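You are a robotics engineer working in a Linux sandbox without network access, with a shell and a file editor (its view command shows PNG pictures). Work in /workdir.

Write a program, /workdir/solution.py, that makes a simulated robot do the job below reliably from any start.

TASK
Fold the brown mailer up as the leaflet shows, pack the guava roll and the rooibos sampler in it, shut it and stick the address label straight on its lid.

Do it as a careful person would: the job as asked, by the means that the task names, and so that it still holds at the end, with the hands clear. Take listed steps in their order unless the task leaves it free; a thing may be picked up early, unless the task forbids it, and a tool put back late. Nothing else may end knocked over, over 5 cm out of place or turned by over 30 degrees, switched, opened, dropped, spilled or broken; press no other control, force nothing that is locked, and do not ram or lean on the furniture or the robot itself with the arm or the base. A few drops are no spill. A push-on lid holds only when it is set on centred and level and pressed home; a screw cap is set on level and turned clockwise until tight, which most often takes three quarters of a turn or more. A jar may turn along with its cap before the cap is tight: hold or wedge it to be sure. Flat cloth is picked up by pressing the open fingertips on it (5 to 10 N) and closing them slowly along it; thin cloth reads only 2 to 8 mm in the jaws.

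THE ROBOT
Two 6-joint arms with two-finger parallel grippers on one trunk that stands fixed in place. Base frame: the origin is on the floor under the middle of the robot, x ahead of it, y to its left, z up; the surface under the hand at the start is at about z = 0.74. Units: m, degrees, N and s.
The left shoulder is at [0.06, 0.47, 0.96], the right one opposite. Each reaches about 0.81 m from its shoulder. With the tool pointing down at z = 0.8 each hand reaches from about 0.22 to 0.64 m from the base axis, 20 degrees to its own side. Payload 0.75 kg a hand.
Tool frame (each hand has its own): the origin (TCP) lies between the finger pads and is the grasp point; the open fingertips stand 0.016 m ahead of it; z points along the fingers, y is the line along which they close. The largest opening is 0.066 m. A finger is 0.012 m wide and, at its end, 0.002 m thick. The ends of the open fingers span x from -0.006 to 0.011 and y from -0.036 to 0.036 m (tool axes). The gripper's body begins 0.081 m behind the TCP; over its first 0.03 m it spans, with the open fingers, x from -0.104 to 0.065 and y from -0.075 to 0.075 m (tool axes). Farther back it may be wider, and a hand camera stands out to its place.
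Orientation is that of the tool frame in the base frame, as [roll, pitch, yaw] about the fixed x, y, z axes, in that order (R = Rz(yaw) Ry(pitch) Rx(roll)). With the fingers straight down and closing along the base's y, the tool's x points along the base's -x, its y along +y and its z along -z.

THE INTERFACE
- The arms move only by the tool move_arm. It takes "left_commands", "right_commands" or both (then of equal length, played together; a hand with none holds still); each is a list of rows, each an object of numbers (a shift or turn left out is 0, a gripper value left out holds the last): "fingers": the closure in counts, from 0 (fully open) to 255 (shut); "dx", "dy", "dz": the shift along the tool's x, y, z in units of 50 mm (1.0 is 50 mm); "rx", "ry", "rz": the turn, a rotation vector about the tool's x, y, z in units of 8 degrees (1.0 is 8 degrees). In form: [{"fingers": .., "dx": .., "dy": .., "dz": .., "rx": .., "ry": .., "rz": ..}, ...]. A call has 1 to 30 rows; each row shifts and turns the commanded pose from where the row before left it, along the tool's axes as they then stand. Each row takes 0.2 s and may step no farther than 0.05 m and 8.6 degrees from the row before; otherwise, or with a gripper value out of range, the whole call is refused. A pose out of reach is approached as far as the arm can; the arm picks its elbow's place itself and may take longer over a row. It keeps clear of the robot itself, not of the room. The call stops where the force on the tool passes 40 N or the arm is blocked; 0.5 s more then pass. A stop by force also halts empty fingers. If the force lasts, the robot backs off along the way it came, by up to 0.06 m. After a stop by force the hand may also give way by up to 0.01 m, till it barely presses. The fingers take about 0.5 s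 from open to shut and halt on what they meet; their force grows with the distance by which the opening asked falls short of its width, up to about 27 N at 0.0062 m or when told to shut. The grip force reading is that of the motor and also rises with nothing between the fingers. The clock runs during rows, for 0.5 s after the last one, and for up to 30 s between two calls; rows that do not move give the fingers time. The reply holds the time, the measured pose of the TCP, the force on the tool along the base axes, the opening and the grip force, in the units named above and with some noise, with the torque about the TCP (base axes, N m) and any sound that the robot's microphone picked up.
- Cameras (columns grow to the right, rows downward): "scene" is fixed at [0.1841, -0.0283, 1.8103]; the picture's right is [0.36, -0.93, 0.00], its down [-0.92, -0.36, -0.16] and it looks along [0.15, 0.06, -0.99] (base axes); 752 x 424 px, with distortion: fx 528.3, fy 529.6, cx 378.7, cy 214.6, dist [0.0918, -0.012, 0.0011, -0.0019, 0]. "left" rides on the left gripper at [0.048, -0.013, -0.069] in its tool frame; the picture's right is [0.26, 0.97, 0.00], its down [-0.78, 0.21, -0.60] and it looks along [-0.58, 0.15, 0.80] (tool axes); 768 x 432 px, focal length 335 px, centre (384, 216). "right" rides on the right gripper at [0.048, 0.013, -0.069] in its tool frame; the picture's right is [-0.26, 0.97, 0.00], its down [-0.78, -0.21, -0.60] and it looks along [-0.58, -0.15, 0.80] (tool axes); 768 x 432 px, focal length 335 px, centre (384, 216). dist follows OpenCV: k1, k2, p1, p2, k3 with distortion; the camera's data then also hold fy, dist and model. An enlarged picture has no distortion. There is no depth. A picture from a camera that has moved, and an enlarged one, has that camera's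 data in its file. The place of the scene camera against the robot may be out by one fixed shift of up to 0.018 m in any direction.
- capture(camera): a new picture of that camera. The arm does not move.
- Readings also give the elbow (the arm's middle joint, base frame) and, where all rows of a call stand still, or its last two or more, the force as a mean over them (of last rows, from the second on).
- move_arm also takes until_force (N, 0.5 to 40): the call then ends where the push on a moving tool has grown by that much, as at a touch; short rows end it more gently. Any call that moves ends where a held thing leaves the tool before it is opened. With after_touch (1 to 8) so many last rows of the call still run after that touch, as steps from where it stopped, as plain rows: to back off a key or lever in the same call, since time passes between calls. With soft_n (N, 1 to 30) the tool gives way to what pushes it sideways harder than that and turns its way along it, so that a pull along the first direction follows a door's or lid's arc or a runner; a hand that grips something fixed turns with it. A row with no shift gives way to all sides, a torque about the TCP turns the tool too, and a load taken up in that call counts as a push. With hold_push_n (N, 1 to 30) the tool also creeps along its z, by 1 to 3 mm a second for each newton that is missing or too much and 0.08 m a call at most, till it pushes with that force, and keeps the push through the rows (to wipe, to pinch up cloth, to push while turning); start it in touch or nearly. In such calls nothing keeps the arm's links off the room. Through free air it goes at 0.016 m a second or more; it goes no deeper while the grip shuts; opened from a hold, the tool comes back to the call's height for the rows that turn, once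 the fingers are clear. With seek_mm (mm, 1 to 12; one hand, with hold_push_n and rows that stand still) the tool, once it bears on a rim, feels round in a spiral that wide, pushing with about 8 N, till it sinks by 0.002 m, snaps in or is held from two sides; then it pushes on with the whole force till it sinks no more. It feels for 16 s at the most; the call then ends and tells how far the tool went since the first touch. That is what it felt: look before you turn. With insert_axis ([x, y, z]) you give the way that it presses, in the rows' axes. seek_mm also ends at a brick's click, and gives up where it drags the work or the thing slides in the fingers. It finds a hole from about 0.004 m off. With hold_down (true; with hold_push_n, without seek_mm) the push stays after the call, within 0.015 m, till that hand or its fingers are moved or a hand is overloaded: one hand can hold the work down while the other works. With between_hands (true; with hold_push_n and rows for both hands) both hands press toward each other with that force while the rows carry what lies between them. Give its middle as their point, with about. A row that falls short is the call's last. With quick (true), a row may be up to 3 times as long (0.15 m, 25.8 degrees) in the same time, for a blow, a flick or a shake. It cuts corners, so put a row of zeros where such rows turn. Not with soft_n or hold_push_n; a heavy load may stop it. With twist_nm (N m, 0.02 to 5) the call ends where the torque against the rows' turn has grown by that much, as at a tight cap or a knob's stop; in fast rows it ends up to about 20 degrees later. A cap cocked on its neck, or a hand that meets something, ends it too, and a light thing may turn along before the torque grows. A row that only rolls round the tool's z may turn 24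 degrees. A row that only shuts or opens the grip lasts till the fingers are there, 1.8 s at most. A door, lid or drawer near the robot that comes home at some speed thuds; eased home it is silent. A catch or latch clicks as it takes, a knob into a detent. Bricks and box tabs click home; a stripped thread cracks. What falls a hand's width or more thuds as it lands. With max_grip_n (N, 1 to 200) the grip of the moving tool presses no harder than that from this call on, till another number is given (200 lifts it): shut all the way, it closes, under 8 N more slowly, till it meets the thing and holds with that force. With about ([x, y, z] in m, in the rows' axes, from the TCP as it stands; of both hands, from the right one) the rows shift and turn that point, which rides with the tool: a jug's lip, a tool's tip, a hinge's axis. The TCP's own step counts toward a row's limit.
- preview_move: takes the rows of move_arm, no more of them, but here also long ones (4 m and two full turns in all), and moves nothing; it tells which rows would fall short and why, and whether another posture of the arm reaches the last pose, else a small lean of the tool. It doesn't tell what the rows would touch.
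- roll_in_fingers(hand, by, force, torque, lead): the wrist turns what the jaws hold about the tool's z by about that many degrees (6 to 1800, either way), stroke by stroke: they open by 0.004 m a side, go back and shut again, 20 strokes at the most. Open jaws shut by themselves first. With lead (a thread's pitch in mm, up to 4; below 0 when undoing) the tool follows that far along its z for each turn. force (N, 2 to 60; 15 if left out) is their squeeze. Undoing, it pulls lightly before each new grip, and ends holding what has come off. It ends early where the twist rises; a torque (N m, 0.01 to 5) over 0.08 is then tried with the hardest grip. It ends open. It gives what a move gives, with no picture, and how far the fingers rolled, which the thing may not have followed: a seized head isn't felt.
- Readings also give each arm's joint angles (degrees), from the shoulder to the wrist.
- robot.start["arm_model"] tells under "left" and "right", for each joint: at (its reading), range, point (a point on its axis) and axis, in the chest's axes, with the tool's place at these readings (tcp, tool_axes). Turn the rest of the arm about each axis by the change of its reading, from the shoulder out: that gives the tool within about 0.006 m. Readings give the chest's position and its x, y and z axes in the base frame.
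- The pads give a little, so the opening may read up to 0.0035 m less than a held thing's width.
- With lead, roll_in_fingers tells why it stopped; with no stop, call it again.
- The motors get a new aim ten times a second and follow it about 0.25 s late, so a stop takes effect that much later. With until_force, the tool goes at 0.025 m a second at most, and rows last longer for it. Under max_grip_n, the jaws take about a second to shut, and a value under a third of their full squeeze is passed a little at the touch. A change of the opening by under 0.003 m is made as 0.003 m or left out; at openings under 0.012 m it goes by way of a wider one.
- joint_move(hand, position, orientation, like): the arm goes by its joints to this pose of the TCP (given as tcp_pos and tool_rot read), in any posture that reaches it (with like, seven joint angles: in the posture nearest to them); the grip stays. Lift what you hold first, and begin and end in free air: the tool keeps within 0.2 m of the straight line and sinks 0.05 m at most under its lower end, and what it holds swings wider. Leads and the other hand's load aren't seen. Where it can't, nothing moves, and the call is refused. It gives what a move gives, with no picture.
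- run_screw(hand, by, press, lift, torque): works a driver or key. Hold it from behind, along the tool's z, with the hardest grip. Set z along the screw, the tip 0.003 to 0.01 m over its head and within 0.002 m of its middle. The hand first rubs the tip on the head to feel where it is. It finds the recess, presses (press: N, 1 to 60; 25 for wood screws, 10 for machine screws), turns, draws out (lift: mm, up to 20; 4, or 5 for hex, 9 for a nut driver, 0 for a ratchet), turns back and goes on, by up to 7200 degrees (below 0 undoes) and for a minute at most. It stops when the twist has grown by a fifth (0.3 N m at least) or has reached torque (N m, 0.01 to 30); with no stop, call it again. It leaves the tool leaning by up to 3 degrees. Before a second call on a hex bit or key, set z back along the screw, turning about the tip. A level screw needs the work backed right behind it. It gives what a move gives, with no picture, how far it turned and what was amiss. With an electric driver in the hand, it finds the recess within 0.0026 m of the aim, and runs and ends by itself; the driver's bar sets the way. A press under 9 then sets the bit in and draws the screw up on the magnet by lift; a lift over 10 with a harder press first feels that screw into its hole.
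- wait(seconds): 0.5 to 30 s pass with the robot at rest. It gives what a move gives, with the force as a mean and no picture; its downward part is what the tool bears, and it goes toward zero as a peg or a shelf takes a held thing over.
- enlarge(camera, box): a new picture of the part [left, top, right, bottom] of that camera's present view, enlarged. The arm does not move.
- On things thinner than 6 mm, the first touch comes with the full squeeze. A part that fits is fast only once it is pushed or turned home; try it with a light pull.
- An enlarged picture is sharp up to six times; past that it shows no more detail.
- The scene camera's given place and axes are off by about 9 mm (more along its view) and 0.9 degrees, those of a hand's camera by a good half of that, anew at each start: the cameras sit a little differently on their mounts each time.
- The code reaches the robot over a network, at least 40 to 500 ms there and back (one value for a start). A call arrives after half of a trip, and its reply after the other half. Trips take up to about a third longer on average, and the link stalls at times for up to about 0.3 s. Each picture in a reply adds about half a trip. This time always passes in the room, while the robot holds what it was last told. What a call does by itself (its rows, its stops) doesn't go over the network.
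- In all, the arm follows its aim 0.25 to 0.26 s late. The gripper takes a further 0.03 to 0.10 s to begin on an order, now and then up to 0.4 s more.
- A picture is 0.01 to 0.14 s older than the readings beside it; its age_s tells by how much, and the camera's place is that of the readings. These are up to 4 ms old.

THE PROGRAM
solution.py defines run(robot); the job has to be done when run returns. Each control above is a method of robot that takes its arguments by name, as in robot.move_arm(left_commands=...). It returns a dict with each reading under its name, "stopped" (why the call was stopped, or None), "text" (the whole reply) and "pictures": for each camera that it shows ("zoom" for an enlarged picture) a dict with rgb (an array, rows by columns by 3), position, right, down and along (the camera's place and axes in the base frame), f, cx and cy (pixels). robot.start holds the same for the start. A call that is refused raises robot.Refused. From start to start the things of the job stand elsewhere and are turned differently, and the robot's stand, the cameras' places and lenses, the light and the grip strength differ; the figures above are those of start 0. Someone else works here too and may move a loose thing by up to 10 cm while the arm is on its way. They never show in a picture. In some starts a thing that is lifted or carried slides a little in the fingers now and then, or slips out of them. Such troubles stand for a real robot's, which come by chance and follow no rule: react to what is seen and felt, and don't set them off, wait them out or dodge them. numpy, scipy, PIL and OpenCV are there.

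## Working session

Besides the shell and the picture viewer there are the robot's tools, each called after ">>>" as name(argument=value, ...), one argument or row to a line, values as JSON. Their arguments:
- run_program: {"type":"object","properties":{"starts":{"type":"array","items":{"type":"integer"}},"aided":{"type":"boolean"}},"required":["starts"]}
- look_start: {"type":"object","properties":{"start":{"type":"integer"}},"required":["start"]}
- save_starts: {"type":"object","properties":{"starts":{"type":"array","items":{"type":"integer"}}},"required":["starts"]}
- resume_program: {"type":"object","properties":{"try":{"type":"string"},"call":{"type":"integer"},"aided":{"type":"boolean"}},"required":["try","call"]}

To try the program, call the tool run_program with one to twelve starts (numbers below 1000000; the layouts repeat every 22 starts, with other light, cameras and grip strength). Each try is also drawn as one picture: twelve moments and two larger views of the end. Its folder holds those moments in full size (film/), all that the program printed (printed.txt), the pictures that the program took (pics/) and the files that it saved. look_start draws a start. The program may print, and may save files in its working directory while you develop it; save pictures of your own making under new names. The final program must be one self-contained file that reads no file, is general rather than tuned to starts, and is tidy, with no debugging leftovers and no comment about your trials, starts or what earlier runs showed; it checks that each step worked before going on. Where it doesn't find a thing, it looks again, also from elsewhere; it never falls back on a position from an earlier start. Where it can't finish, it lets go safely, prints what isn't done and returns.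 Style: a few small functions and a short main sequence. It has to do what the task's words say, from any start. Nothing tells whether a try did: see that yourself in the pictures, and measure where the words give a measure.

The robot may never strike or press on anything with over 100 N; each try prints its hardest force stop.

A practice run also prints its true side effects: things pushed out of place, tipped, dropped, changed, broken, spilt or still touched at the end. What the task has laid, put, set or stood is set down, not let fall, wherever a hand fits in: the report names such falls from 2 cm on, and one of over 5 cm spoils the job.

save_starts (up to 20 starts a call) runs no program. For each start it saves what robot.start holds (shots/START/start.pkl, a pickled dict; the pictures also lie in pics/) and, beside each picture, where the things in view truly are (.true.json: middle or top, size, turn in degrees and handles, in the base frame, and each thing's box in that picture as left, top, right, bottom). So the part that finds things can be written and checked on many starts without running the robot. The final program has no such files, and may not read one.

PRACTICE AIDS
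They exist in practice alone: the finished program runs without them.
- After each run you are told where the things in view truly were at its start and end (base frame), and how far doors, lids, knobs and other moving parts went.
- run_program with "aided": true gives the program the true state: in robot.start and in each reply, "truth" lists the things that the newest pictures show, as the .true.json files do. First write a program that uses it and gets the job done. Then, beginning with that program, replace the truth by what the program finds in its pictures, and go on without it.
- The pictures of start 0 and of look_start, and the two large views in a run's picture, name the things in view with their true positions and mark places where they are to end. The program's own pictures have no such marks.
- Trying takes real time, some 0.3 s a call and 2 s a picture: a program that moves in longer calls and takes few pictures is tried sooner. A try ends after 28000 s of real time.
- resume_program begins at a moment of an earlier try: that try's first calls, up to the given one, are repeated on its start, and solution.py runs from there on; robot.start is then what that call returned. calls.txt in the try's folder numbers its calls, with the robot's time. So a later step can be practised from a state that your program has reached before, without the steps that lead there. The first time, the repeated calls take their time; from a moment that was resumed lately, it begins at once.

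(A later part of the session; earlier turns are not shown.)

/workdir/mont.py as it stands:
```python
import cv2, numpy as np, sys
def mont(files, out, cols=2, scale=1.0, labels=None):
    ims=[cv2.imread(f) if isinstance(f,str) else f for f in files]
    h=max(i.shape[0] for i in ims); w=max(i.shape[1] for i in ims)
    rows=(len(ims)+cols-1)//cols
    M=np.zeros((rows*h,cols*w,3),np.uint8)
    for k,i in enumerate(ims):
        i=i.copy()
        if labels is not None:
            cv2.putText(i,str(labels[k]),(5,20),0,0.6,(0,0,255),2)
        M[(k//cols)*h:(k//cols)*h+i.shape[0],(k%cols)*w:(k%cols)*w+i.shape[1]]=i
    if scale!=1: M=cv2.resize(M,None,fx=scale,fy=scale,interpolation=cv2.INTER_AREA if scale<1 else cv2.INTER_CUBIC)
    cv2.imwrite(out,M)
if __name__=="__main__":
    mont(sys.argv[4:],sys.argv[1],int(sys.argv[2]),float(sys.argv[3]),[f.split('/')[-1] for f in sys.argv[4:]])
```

>>> run_program(
  starts=[3],
  aided=true,
)

```text
start 3: the program ran to its end; ended at 7 s after 10 calls; force stops 0; side effects: none; picture: runs/003_start3/film.png
truly, at the start (base frame, m): brown mailer middle [0.323, 0.003, 0.741], turned -118.0 degrees; guava roll middle [0.346, 0.362, 0.748], turned 141.0 degrees; brown mailer inside top [0.326, 0.001, 0.743], turned -118.0 degrees; rooibos sampler middle [0.474, 0.282, 0.749], turned 98.0 degrees; address label middle [0.339, -0.384, 0.815], turned -103.0 degrees; brown mailer right outer wall middle [0.265, -0.105, 0.741], turned to -0.0 degrees (shut 90.0, open 0.0); brown mailer right wall top middle [0.249, -0.134, 0.741], turned to 0.0 degrees (shut 90.0, open 0.0); brown mailer left inner wall middle [0.412, 0.169, 0.741], turned to 0.0 degrees (shut 90.0, open 0.0); brown mailer right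 inner wall middle [0.234, -0.163, 0.741], turned to 0.0 degrees (shut 90.0, open 0.0); brown mailer left wall top middle [0.397, 0.14, 0.741], turned to 0.0 degrees (shut 90.0, open 0.0); brown mailer right back ear middle [0.343, -0.138, 0.741], turned to 0.0 degrees (shut 90.0, open 0.0); brown mailer left front ear middle [0.303, 0.144, 0.741], turned to -0.0 degrees (shut 90.0, open 0.0); brown mailer right front ear middle [0.194, -0.058, 0.741], turned to -0.0 degrees (shut 90.0, open 0.0); brown mailer left outer wall middle [0.381, 0.111, 0.741], turned to -0.0 degrees (shut 90.0, open 0.0); brown mailer back wall middle [0.399, -0.038, 0.741], turned to -0.0 degrees (shut 90.0, open 0.0); brown mailer front wall middle [0.247, 0.043, 0.741], turned to 0.0 degrees (shut 90.0, open 0.0)
truly, at the end (base frame, m): brown mailer middle [0.323, 0.003, 0.741], turned -118.0 degrees; guava roll middle [0.346, 0.362, 0.748], turned 141.0 degrees; brown mailer inside top [0.326, 0.001, 0.743], turned -118.0 degrees; rooibos sampler middle [0.474, 0.282, 0.749], turned 98.0 degrees; address label middle [0.339, -0.384, 0.815], turned -103.0 degrees; blue plug middle [0.241, 0.513, 0.746], turned 178.0 degrees; red plug middle [0.283, 0.673, 0.746], turned 178.0 degrees; white plug middle [0.309, 0.482, 0.746], turned 178.0 degrees; label feeder middle [0.38, -0.393, 0.777], turned -103.0 degrees
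truly, parts that move: brown mailer right outer wall turns from 90 (shut) to 0 (open) degrees: -0 at the start, -0 to -0 on the way, -0 at the end; brown mailer right wall top turns from 90 (shut) to 0 (open) degrees: 0 at the start, 0 to 0 on the way, 0 at the end; brown mailer left inner wall turns from 90 (shut) to 0 (open) degrees: 0 at the start, 0 to 0 on the way, 0 at the end; brown mailer right inner wall turns from 90 (shut) to 0 (open) degrees: 0 at the start, 0 to 0 on the way, 0 at the end; brown mailer left wall top turns from 90 (shut) to 0 (open) degrees: 0 at the start, 0 to 0 on the way, 0 at the end; brown mailer right back ear turns from 90 (shut) to 0 (open) degrees: 0 at the start, 0 to 0 on the way, 0 at the end; brown mailer left front ear turns from 90 (shut) to 0 (open) degrees: -0 at the start, -0 to -0 on the way, -0 at the end; brown mailer right front ear turns from 90 (shut) to 0 (open) degrees: -0 at the start, -0 to -0 on the way, -0 at the end
ening: 0.066
left_gripper_force: 0.0
left_joint angles: [-35.1, -24.6, 0.0, 116.6, 0.9, 88.6, -35.0]
left_elbow: [0.002, 0.4291, 1.2582]
right_tcp_pos: [0.246, -0.5985, 1.0444]
right_tool_rot: [178.6, -0.4, -179.9]
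right_wrist_force: [-5.9, 6.5, -5.8]
right_mean force: [-6.16, 5.78, -5.3]
right_torque: [0.14, 0.27, -0.02]
right_opening: 0.066
right_gripper_force: 0.0
right_joint angles: [-35.4, -24.4, 0.0, 117.0, 0.9, 88.6, -35.6]
right_elbow: [0.003, -0.4301, 1.258]
left joints allow a turn about the tool's z of: [140.0, -210.0]
right joints allow a turn about the tool's z of: [210.0, -140.0]
chest position: [-0.0, 0.0002, 0.9598]
chest axes: [[1.0, 0.0, 0.0], [0.0, 1.0, 0.0], [0.0, 0.0, 1.0]]
taken
2.56 times; it has an f, cx and cy of its own {'position': array([-0.0923, -0.1459,  2.0954]), 'right': array([ 0.3307, -0.9437,  0.    ]), 'down': array([-0.8958, -0.3139, -0.3147]), 'along': array([ 0.297 ,  0.1041, -0.9492]), 'f': 1437.7, 'cx': 22.1, 'cy': 544.1, 'age_s': 0.053} (421, 752, 3)
5.04 times; it has an f, cx and cy of its own {'position': array([-0.0923, -0.1459,  2.0954]), 'right': array([ 0.3307, -0.9437,  0.    ]), 'down': array([-0.8958, -0.3139, -0.3147]), 'along': array([ 0.297 ,  0.1041, -0.9492]), 'f': 2834.3, 'cx': 44.3, 'cy': 1067.0, 'age_s': 0.056} (421, 752, 3)
4.98 times; it has an f, cx and cy of its own {'position': array([-0.0923, -0.1459,  2.0954]), 'right': array([ 0.3307, -0.9437,  0.    ]), 'down': array([-0.8958, -0.3139, -0.3147]), 'along': array([ 0.297 ,  0.1041, -0.9492]), 'f': 2799.1, 'cx': -585.1, 'cy': 954.7, 'age_s': 0.039} (421, 752, 3)
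4.98 times; it has an f, cx and cy of its own {'position': array([-0.0923, -0.1459,  2.0954]), 'right': array([ 0.3307, -0.9437,  0.    ]), 'down': array([-0.8958, -0.3139, -0.3147]), 'along': array([ 0.297 ,  0.1041, -0.9492]), 'f': 2799.1, 'cx': -198.5, 'cy': 763.3, 'age_s': 0.056} (421, 752, 3)
2.11 times; it has an f, cx and cy of its own {'position': array([-0.0923, -0.1459,  2.0954]), 'right': array([ 0.3307, -0.9437,  0.    ]), 'down': array([-0.8958, -0.3139, -0.3147]), 'along': array([ 0.297 ,  0.1041, -0.9492]), 'f': 1188.6, 'cx': 310.1, 'cy': 178.2, 'age_s': 0.039} (421, 752, 3)
3.87 times; it has an f, cx and cy of its own {'position': array([-0.0923, -0.1459,  2.0954]), 'right': array([ 0.3307, -0.9437,  0.    ]), 'down': array([-0.8958, -0.3139, -0.3147]), 'along': array([ 0.297 ,  0.1041, -0.9492]), 'f': 2173.0, 'cx': -521.4, 'cy': -19.7, 'age_s': 0.035} (421, 752, 3)
```

```bash
cd /workdir; ls -R runs/003_start3; cat runs/003_start3/calls.txt; head -70 runs/003_start3/printed.txt
```

```text
runs/003_start3:
calls.txt
film
film.png
pics
printed.txt
solution.py

runs/003_start3/film:
00_0s.png
01_0s.png
02_5s.png
03_5s.png
04_5s.png
05_5s.png
06_6s.png
07_6s.png
08_6s.png
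09_6s.png
10_7s.png
11_7s.png

runs/003_start3/pics:
000_left.json
000_left.png
000_right.json
000_right.png
000_scene.json
000_scene.png
005_scene.json
005_scene.png
006_zoom.json
006_zoom.png
007_zoom.json
007_zoom.png
008_zoom.json
008_zoom.png
009_zoom.json
009_zoom.png
010_zoom.json
010_zoom.png
011_zoom.json
011_zoom.png
1 4.6 s move_arm
2 5.4 s move_arm
3 6.2 s move_arm
4 6.3 s capture
5 6.5 s enlarge
6 6.6 s enlarge
7 6.8 s enlarge
8 6.9 s enlarge
9 7.1 s enlarge
10 7.2 s enlarge
/workdir/runs/003_start3 ['.link', 'solution.py', 'printed.txt', 'pics'] 3.13.15 (main, Aug  5 2026, 12:25:43) [GCC 15.3.0] True
['Refused', 'start']
time: 4.6
left_tcp_pos: [0.2477, 0.597, 1.0472]
left_tool_rot: [-178.9, 0.0, -180.0]
left_wrist_force: [-5.8, -5.7, -5.0]
left_torque: [-0.11, 0.29, 0.06]
left_opening: 0.066
left_gripper_force: 0.1
left_joint angles: [-34.9, -24.6, 0.0, 116.6, 0.8, 88.6, -35.0]
left_elbow: [0.002, 0.4291, 1.2582]
right_tcp_pos: [0.2459, -0.5964, 1.0445]
right_tool_rot: [178.6, -0.3, -179.8]
right_wrist_force: [-6.7, 5.1, -4.9]
right_torque: [0.12, 0.26, -0.05]
right_opening: 0.066
right_gripper_force: 0.1
right_joint angles: [-35.1, -24.6, 0.0, 117.2, 0.9, 88.6, -35.4]
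right_elbow: [0.0021, -0.4288, 1.2579]
left joints allow a turn about the tool's z of: [140.0, -210.0]
right joints allow a turn about the tool's z of: [210.0, -140.0]
chest position: [-0.0, 0.0002, 0.9598]
chest axes: [[1.0, 0.0, 0.0], [0.0, 1.0, 0.0], [0.0, 0.0, 1.0]] dict_keys(['stopped', 'text', 'time', 'left_tcp_pos', 'left_tool_rot', 'left_wrist_force', 'left_torque', 'left_opening', 'left_gripper_force', 'left_joint angles', 'left_elbow', 'right_tcp_pos', 'right_tool_rot', 'right_wrist_force', 'right_torque', 'right_opening', 'right_gripper_force', 'right_joint angles', 'right_elbow', "left joints allow a turn about the tool's z of", "right joints allow a turn about the tool's z of", 'chest position', 'chest axes', 'truth', 'pictures']) dict_keys([]) 3.0550222396850586
time: 5.4
left_tcp_pos: [0.2476, 0.598, 1.0472]
left_tool_rot: [-178.9, 0.0, -179.9]
left_wrist_force: [-6.1, -5.4, -4.8]
left_mean force: [-6.31, -5.86, -5.37]
left_torque: [-0.07, 0.3, 0.03]
left_opening: 0.066
left_gripper_force: 0.1
left_joint angles: [-35.1, -24.6, 0.0, 116.6, 0.9, 88.6, -35.0]
left_elbow: [0.002, 0.4291, 1.2582]
right_tcp_pos: [0.246, -0.5985, 1.0444]
right_tool_rot: [178.6, -0.4, -179.9]
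right_wrist_force: [-5.7, 6.2, -4.9]
right_mean force: [-6.0, 5.77, -5.4]
right_torque: [0.15, 0.29, -0.03]
right_opening: 0.066
right_gripper_force: 0.0
right_joint angles: [-35.4, -24.4, 0.0, 117.0, 0.9, 88.6, -35.6]
right_elbow: [0.003, -0.4301, 1.258]
left joints allow a turn about the tool's z of: [140.0, -210.0]
right joints allow a turn about the tool's z of: [210.0, -140.0]
chest position: [-0.0, 0.0002, 0.9598]
chest axes: [[1.0, 0.0, 0.0], [0.0, 1.0, 0.0], [0.0, 0.0, 1.0]]
time: 6.2
left_tcp_pos: [0.2476, 0.598, 1.0472]
left_tool_rot: [-178.9, 0.0, -179.9]
left_wrist_force: [-5.2, -6.3, -5.2]
left_mean force: [-6.39, -5.55, -5.01]
left_torque: [-0.08, 0.26, 0.05]
left_opening: 0.066
left_gripper_force: 0.0
left_joint angles: [-35.1, -24.6, 0.0, 116.6, 0.9, 88.6, -35.0]
left_elbow: [0.002, 0.4291, 1.2582]
right_tcp_pos: [0.246, -0.5985, 1.0444]
right_tool_rot: [178.6, -0.4, -179.9]
right_wrist_force: [-5.9, 6.5, -5.8]
right_mean force: [-6.16, 5.78, -5.3]
right_torque: [0.14, 0.27, -0.02]
right_opening: 0.066
right_gripper_force: 0.0
right_joint angles: [-35.4, -24.4, 0.0, 117.0, 0.9, 88.6, -35.6]
right_elbow: [0.003, -0.4301, 1.258]
left joints allow a turn about the tool's z of: [140.0, -210.0]
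right joints allow a turn about the tool's z of: [210.0, -140.0]
chest position: [-0.0, 0.0002, 0.9598]
chest axes: [[1.0, 0.0, 0.0], [0.0, 1.0, 0.0], [0.0, 0.0, 1.0]]
taken
```

```bash
cd /workdir/runs/003_start3/pics; python3 ../../../mont.py ../../../v/a.png 2 1 006_zoom.png 007_zoom.png 008_zoom.png 009_zoom.png 010_zoom.png 011_zoom.png
```

```text
(no output)
```

View /workdir/v/a.png

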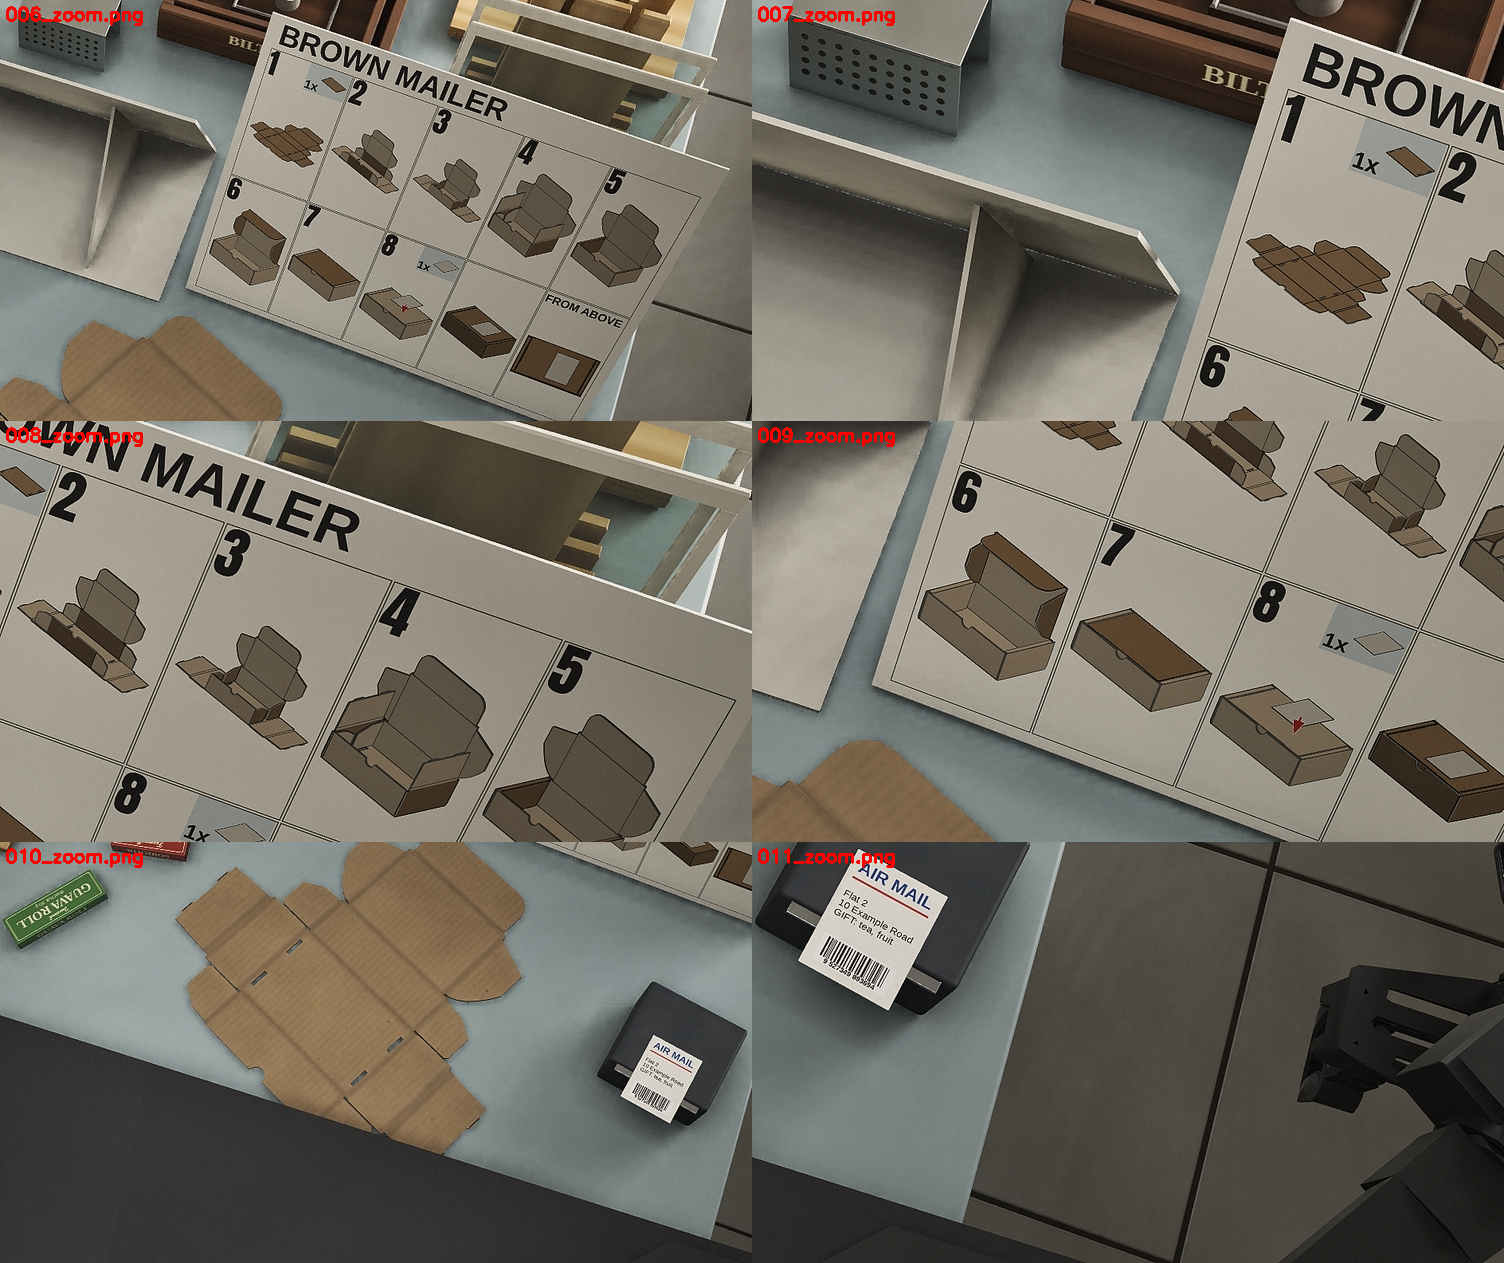

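View /workdir/runs/003_start3/film.png

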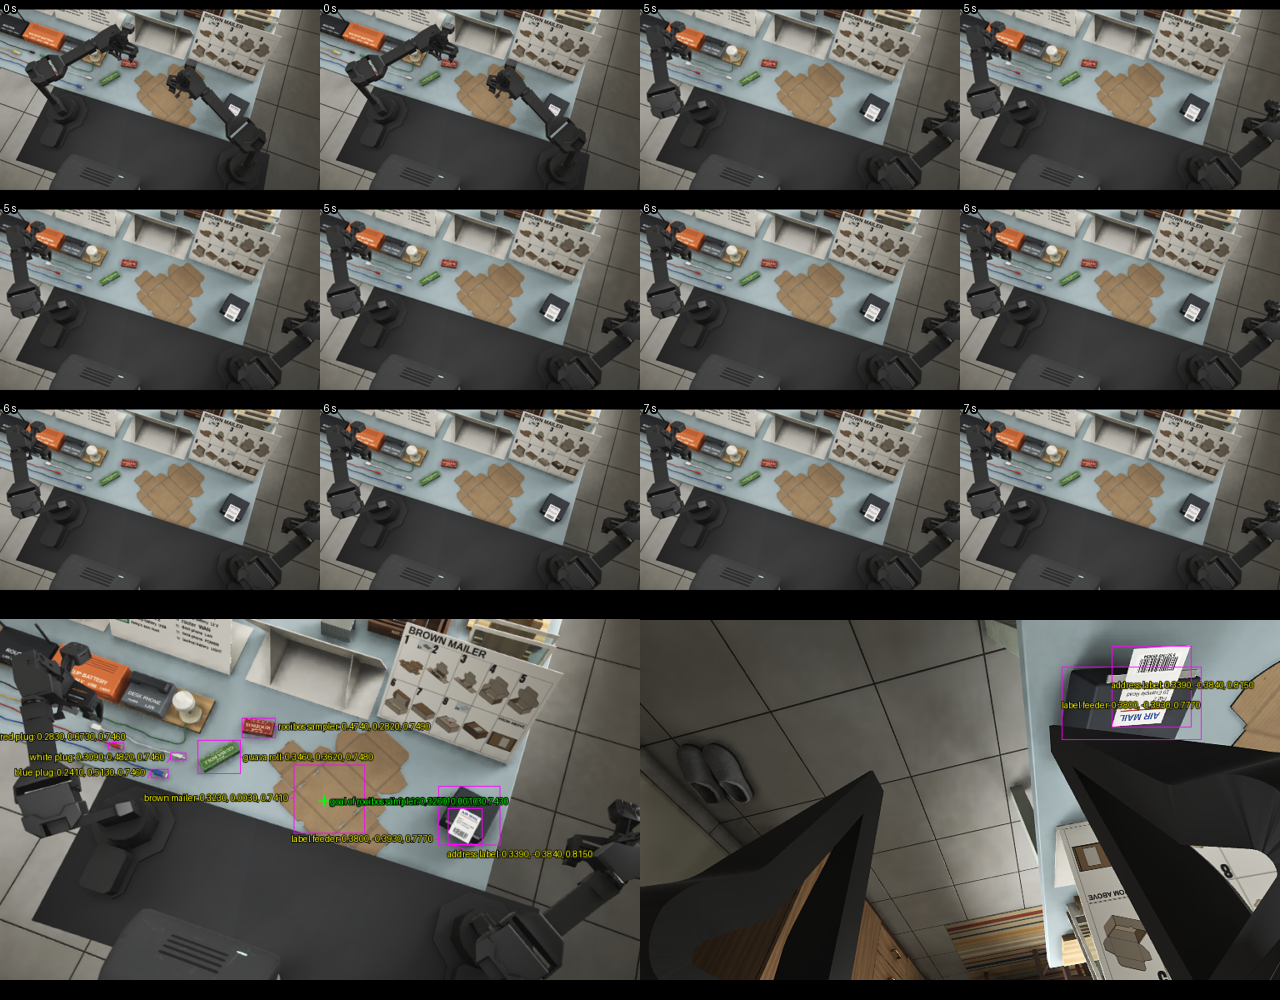

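```bash
cd /workdir
cat > dev.py <<'E'
import numpy as np, pickle, time, cv2
from scipy.spatial.transform import Rotation as Rot
DOWN=np.diag([-1.,1,-1])
def rot(axis,deg): 
    a=np.array(axis,float); return Rot.from_rotvec(a/np.linalg.norm(a)*np.radians(deg)).as_matrix()
def pose(r,h):
    return np.array(r[h+'_tcp_pos']), Rot.from_euler('xyz',r[h+'_tool_rot'],degrees=True).as_matrix()
def rows(p0,R0,p1,R1,n):
    rv=Rot.from_matrix(R0.T@R1).as_rotvec()
    out=[];R=R0
    for i in range(n):
        d=R.T@(p1-p0)/n/0.05; w=np.degrees(rv)/n/8
        out.append(dict(dx=d[0],dy=d[1],dz=d[2],rx=w[0],ry=w[1],rz=w[2]))
        R=R@Rot.from_rotvec(rv/n).as_matrix()
    return out
def nrows(p0,R0,p1,R1,step,ang):
    return int(max(1,np.ceil(np.linalg.norm(p1-p0)/step),np.ceil(np.degrees(Rot.from_matrix(R0.T@R1).magnitude())/ang)))
class Bot:
    def __init__(s,robot):
        s.robot=robot; s.r=robot.start; s.cmd={h:pose(s.r,h) for h in('left','right')}; s.shots=[]
    def go(s,step=0.04,ang=8,fingers=None,**t):
        kw={k:t.pop(k) for k in list(t) if k not in('left','right')}
        n=max(nrows(*s.cmd[h],np.array(t[h][0]),t[h][1],step,ang) for h in t)
        R={h:rows(*s.cmd[h],np.array(t[h][0]),t[h][1],n) for h in t}
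        if fingers is not None:
            for h in R: R[h][0]['fingers']=fingers
        for k in range(0,n,30):
            s.r=s.robot.move_arm(**{h+'_commands':R[h][k:k+30] for h in R},**kw)
            if s.r['stopped']: print('STOP',s.r['stopped']); break
        for h in t: s.cmd[h]=(np.array(t[h][0],float),t[h][1])
        return s.r
    def shot(s,cam,box=None,tag=''):
        r=s.robot.capture(camera=cam) if box is None else s.robot.enlarge(camera=cam,box=[int(b) for b in box])
        p=r['pictures'][cam if box is None else 'zoom']
        s.shots.append(dict(cam=cam,box=box,tag=tag,pic=p,r={k:v for k,v in s.r.items() if k not in('pictures','text')},truth=r.get('truth')))
        s.last=r
        return p
    def save(s): pickle.dump(s.shots,open('shots.pkl','wb'))
def project(p,X):
    d=np.atleast_2d(X)-p['position']; x=d@p['right']/(d@p['along']); y=d@p['down']/(d@p['along'])
    if 'dist' in p:
        k1,k2,p1,p2,k3=p['dist']; r2=x*x+y*y; f=1+k1*r2+k2*r2**2+k3*r2**3
        x,y=x*f+2*p1*x*y+p2*(r2+2*x*x),y*f+p1*(r2+2*y*y)+2*p2*x*y
    return np.stack([p['cx']+p['f']*x,p['cy']+p.get('fy',p['f'])*y],-1)
def rect(p,O,a,b,ar,br,res):
    A,B=np.meshgrid(np.arange(ar[0],ar[1],res),np.arange(br[1],br[0],-res))
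    X=O+A[...,None]*a+B[...,None]*b
    uv=project(p,X.reshape(-1,3)).reshape(*A.shape,2).astype(np.float32)
    return cv2.remap(p['rgb'],uv[...,0],uv[...,1],cv2.INTER_LINEAR)
def thing(tr,n):
    tr=tr['things'] if isinstance(tr,dict) else tr
    for t in tr:
        if t['name']==n: return t
E
cat > solution.py <<'E'
import sys; sys.path.insert(0,'/workdir')
from dev import *
def run(robot):
    b=Bot(robot)
    print(robot.start['truth'] if not isinstance(robot.start['truth'],list) else robot.start['truth'][:2])
    m=thing(robot.start['truth'],'brown mailer'); c=np.array(m['centre']); y=np.radians(m['yaw']); u=np.array([np.cos(y),np.sin(y),0]); v=np.array([-u[1],u[0],0])
    b.go(left=([0.25,0.6,1.05],DOWN),right=([0.25,-0.6,1.05],DOWN))
    p=b.shot('scene')
    def zoom(X,w):
        q=project(p,X)[0]; h=w*424/752
        b.shot('scene',[q[0]-w/2,q[1]-h/2,q[0]+w/2,q[1]+h/2])
    zoom(c+v*0.07,400)
    for a,d in [(0.13,0.0),(-0.13,0),(0,0.2),(0,-0.05)]:
        zoom(c+u*a+v*d,160)
    b.go(right=(c+[0,0,0.25],DOWN)); b.shot('right')
    b.go(right=(c+[-0.05,0,0.25],rot([0,1,0],25)@DOWN)); b.shot('right')
    b.go(right=(c+[0.05,0,0.25],rot([0,1,0],25)@DOWN),fingers=255); b.shot('right')
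    b.go(right=(c+[0,-0.05,0.12],rot([1,0,0],50)@DOWN),fingers=0); b.shot('right'); zoom(c+[0,-0.1,0.16],200)
    b.go(right=(c+[0,-0.05,0.12],rot([1,0,0],88)@rot([0,0,1],90)@DOWN)); b.shot('right'); zoom(c+[0,-0.12,0.12],220)
    print(b.r['text'])
    b.go(right=(c+[0,-0.05,0.14],rot([1,0,0],88)@DOWN)); b.shot('right'); zoom(c+[0,-0.12,0.12],220)
    print(b.r['text'])
    b.save()
E
```

```text
(no output)
```

>>> run_program(
  starts=[11],
  aided=true,
)

```text
start 11: the program ran to its end; ended at 20 s after 22 calls; force stops 0; side effects: none; picture: runs/004_start11/film.png
truly, at the start (base frame, m): brown mailer middle [0.374, -0.088, 0.741], turned -135.0 degrees; guava roll middle [0.558, 0.133, 0.748], turned -28.0 degrees; brown mailer inside top [0.377, -0.091, 0.743], turned -135.0 degrees; rooibos sampler middle [0.495, 0.256, 0.749], turned -71.0 degrees; address label middle [0.325, -0.38, 0.815], turned -110.0 degrees; brown mailer right lid wing middle [0.421, -0.283, 0.741], turned to 0.0 degrees (shut 90.0, open 0.0); label feeder middle [0.365, -0.395, 0.777], turned -110.0 degrees; brown mailer right back ear middle [0.352, -0.229, 0.741], turned to 0.0 degrees (shut 90.0, open 0.0); brown mailer lid middle [0.494, -0.209, 0.741], turned to -0.0 degrees (shut 90.0, open 0.0); brown mailer back wall middle [0.435, -0.149, 0.741], turned to -0.0 degrees (shut 90.0, open 0.0); brown mailer tuck flap middle [0.551, -0.267, 0.741], turned to -0.0 degrees (shut 90.0, open 0.0); brown mailer right outer wall middle [0.287, -0.175, 0.741], turned to -0.0 degrees (shut 90.0, open 0.0); brown mailer right wall top middle [0.263, -0.198, 0.741], turned to 0.0 degrees (shut 90.0, open 0.0); brown mailer right inner wall middle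 [0.24, -0.22, 0.741], turned to 0.0 degrees (shut 90.0, open 0.0); brown mailer left lid wing middle [0.568, -0.137, 0.741], turned to 0.0 degrees (shut 90.0, open 0.0); brown mailer left front ear middle [0.396, 0.053, 0.741], turned to -0.0 degrees (shut 90.0, open 0.0)
truly, at the end (base frame, m): brown mailer middle [0.374, -0.088, 0.741], turned -135.0 degrees; guava roll middle [0.558, 0.133, 0.748], turned -28.0 degrees; brown mailer inside top [0.377, -0.091, 0.743], turned -135.0 degrees; rooibos sampler middle [0.495, 0.256, 0.749], turned -71.0 degrees; address label middle [0.325, -0.38, 0.815], turned -110.0 degrees; brown mailer back wall middle [0.435, -0.149, 0.741], turned to -0.0 degrees (shut 90.0, open 0.0); brown mailer right back ear middle [0.352, -0.229, 0.741], turned to 0.0 degrees (shut 90.0, open 0.0); brown mailer right outer wall middle [0.287, -0.175, 0.741], turned to -0.0 degrees (shut 90.0, open 0.0); brown mailer right wall top middle [0.263, -0.198, 0.741], turned to 0.0 degrees (shut 90.0, open 0.0); brown mailer lid middle [0.494, -0.209, 0.741], turned to -0.0 degrees (shut 90.0, open 0.0); brown mailer front wall middle [0.314, -0.027, 0.741], turned to 0.0 degrees (shut 90.0, open 0.0); brown mailer right lid wing middle [0.421, -0.283, 0.741], turned to 0.0 degrees (shut 90.0, open 0.0); brown mailer right front ear middle [0.233, -0.109, 0.741], turned to -0.0 degrees (shut 90.0, open 0.0); brown mailer right inner wall middle [0.24, -0.22, 0.741], turned to 0.0 degrees (shut 90.0, open 0.0); brown mailer left back ear middle [0.515, -0.067, 0.741], turned to 0.0 degrees (shut 90.0, open 0.0); brown mailer left outer wall middle [0.461, -0.001, 0.741], turned to -0.0 degrees (shut 90.0, open 0.0)
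truly, parts that move: brown mailer right lid wing turns from 90 (shut) to 0 (open) degrees: 0 at the start, 0 to 0 on the way, 0 at the end; brown mailer right back ear turns from 90 (shut) to 0 (open) degrees: 0 at the start, 0 to 0 on the way, 0 at the end; brown mailer lid turns from 90 (shut) to 0 (open) degrees: -0 at the start, -0 to -0 on the way, -0 at the end; brown mailer back wall turns from 90 (shut) to 0 (open) degrees: -0 at the start, -0 to -0 on the way, -0 at the end; brown mailer tuck flap turns from 90 (shut) to 0 (open) degrees: -0 at the start, -0 to -0 on the way, -0 at the end; brown mailer right outer wall turns from 90 (shut) to 0 (open) degrees: -0 at the start, -0 to -0 on the way, -0 at the end; brown mailer right wall top turns from 90 (shut) to 0 (open) degrees: 0 at the start, 0 to 0 on the way, 0 at the end; brown mailer right inner wall turns from 90 (shut) to 0 (open) degrees: 0 at the start, 0 to 0 on the way, 0 at the end
[{'name': 'brown mailer', 'centre': [0.374, -0.088, 0.741], 'size': [0.186, 0.113, 0.003], 'yaw': -135.0, 'tilt': 0, 'foot_top_z': [0.74, 0.743]}, {'name': 'guava roll', 'centre': [0.558, 0.133, 0.748], 'size': [0.125, 0.04, 0.017], 'yaw': -28.0, 'tilt': 0, 'foot_top_z': [0.74, 0.757]}]
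time: 16.1
left_tcp_pos: [0.2457, 0.5985, 1.0459]
left_tool_rot: [-178.9, -0.2, -180.0]
left_wrist_force: [-5.3, -5.1, -4.6]
left_torque: [-0.14, 0.27, 0.04]
left_opening: 0.066
left_gripper_force: 0.1
left_joint angles: [-35.3, -24.7, 0.0, 117.0, 0.8, 88.6, -35.4]
left_elbow: [0.002, 0.4291, 1.257]
right_tcp_pos: [0.3431, -0.1377, 0.8634]
right_tool_rot: [-177.3, 88.0, -87.5]
right_wrist_force: [-8.0, -2.8, 6.8]
right_torque: [-0.31, -0.01, -0.15]
right_opening: 0.066
right_gripper_force: 0.0
right_joint angles: [25.2, 38.1, 0.0, 126.4, 114.1, 81.4, -166.0]
right_elbow: [0.2701, -0.3709, 1.159]
right joints allow a turn about the tool's z of: [340.0, 0.0]
chest position: [-0.0001, -0.0001, 0.9601]
chest axes: [[1.0, 0.0, 0.0], [0.0, 1.0, 0.0], [0.0, 0.0, 1.0]]
time: 19.5
left_tcp_pos: [0.2457, 0.5985, 1.0459]
left_tool_rot: [-178.9, -0.2, -180.0]
left_wrist_force: [-5.7, -6.1, -5.0]
left_torque: [-0.1, 0.25, 0.06]
left_opening: 0.066
left_gripper_force: 0.1
left_joint angles: [-35.3, -24.7, 0.0, 117.0, 0.8, 88.6, -35.4]
left_elbow: [0.002, 0.4291, 1.257]
right_tcp_pos: [0.3441, -0.1374, 0.8739]
right_tool_rot: [92.2, -0.5, 180.0]
right_wrist_force: [5.2, 2.6, -9.6]
right_torque: [0.11, -0.02, -0.07]
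right_opening: 0.066
right_gripper_force: 0.0
right_joint angles: [25.1, 36.0, 0.0, 126.6, 113.4, 80.7, -73.7]
right_elbow: [0.263, -0.375, 1.168]
right joints allow a turn about the tool's z of: [240.0, -100.0]
chest position: [-0.0001, -0.0001, 0.9601]
chest axes: [[1.0, 0.0, 0.0], [0.0, 1.0, 0.0], [0.0, 0.0, 1.0]]
```

```bash
cd /workdir; python3 - <<'E'
from dev import *
from mont import mont
S=pickle.load(open('runs/004_start11/shots.pkl','rb'))
for s in S: print(s['cam'],s['r']['time'],s['r']['right_tcp_pos'],s['r']['right_tool_rot'],[t['name'].replace('brown mailer','') for t in s['truth']].__len__())
c=np.array([0.374,-0.088,0.743]); y=np.radians(-135);u=np.array([np.cos(y),np.sin(y),0]); v=np.array([-u[1],u[0],0])
im=rect(S[1]['pic'],c,u,v,(-0.25,0.25),(-0.15,0.31),0.0004)
cv2.imwrite('v/a.png',im[...,::-1])
mont([s['pic']['rgb'][...,::-1] for s in S[6:]],'v/b.png',2)
E
```

```text
scene 3.3 [0.2499, -0.5988, 1.0447] [179.0, -0.4, -179.7] 9
scene 3.3 [0.2499, -0.5988, 1.0447] [179.0, -0.4, -179.7] 9
scene 3.3 [0.2499, -0.5988, 1.0447] [179.0, -0.4, -179.7] 9
scene 3.3 [0.2499, -0.5988, 1.0447] [179.0, -0.4, -179.7] 9
scene 3.3 [0.2499, -0.5988, 1.0447] [179.0, -0.4, -179.7] 9
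scene 3.3 [0.2499, -0.5988, 1.0447] [179.0, -0.4, -179.7] 9
right 7.5 [0.3745, -0.0912, 0.9934] [180.0, 0.1, -179.9] 16
right 9.0 [0.3253, -0.088, 0.9924] [-179.9, -24.3, -179.7] 16
right 10.3 [0.4, -0.0785, 0.9882] [177.8, -22.8, 179.9] 16
right 12.6 [0.3442, -0.1353, 0.8606] [130.2, 0.2, -179.1] 16
scene 12.6 [0.3442, -0.1353, 0.8606] [130.2, 0.2, -179.1] 16
right 16.1 [0.3431, -0.1377, 0.8634] [-177.3, 88.0, -87.5] 16
scene 16.1 [0.3431, -0.1377, 0.8634] [-177.3, 88.0, -87.5] 16
right 19.5 [0.3441, -0.1374, 0.8739] [92.2, -0.5, 180.0] 16
scene 19.5 [0.3441, -0.1374, 0.8739] [92.2, -0.5, 180.0] 16
```

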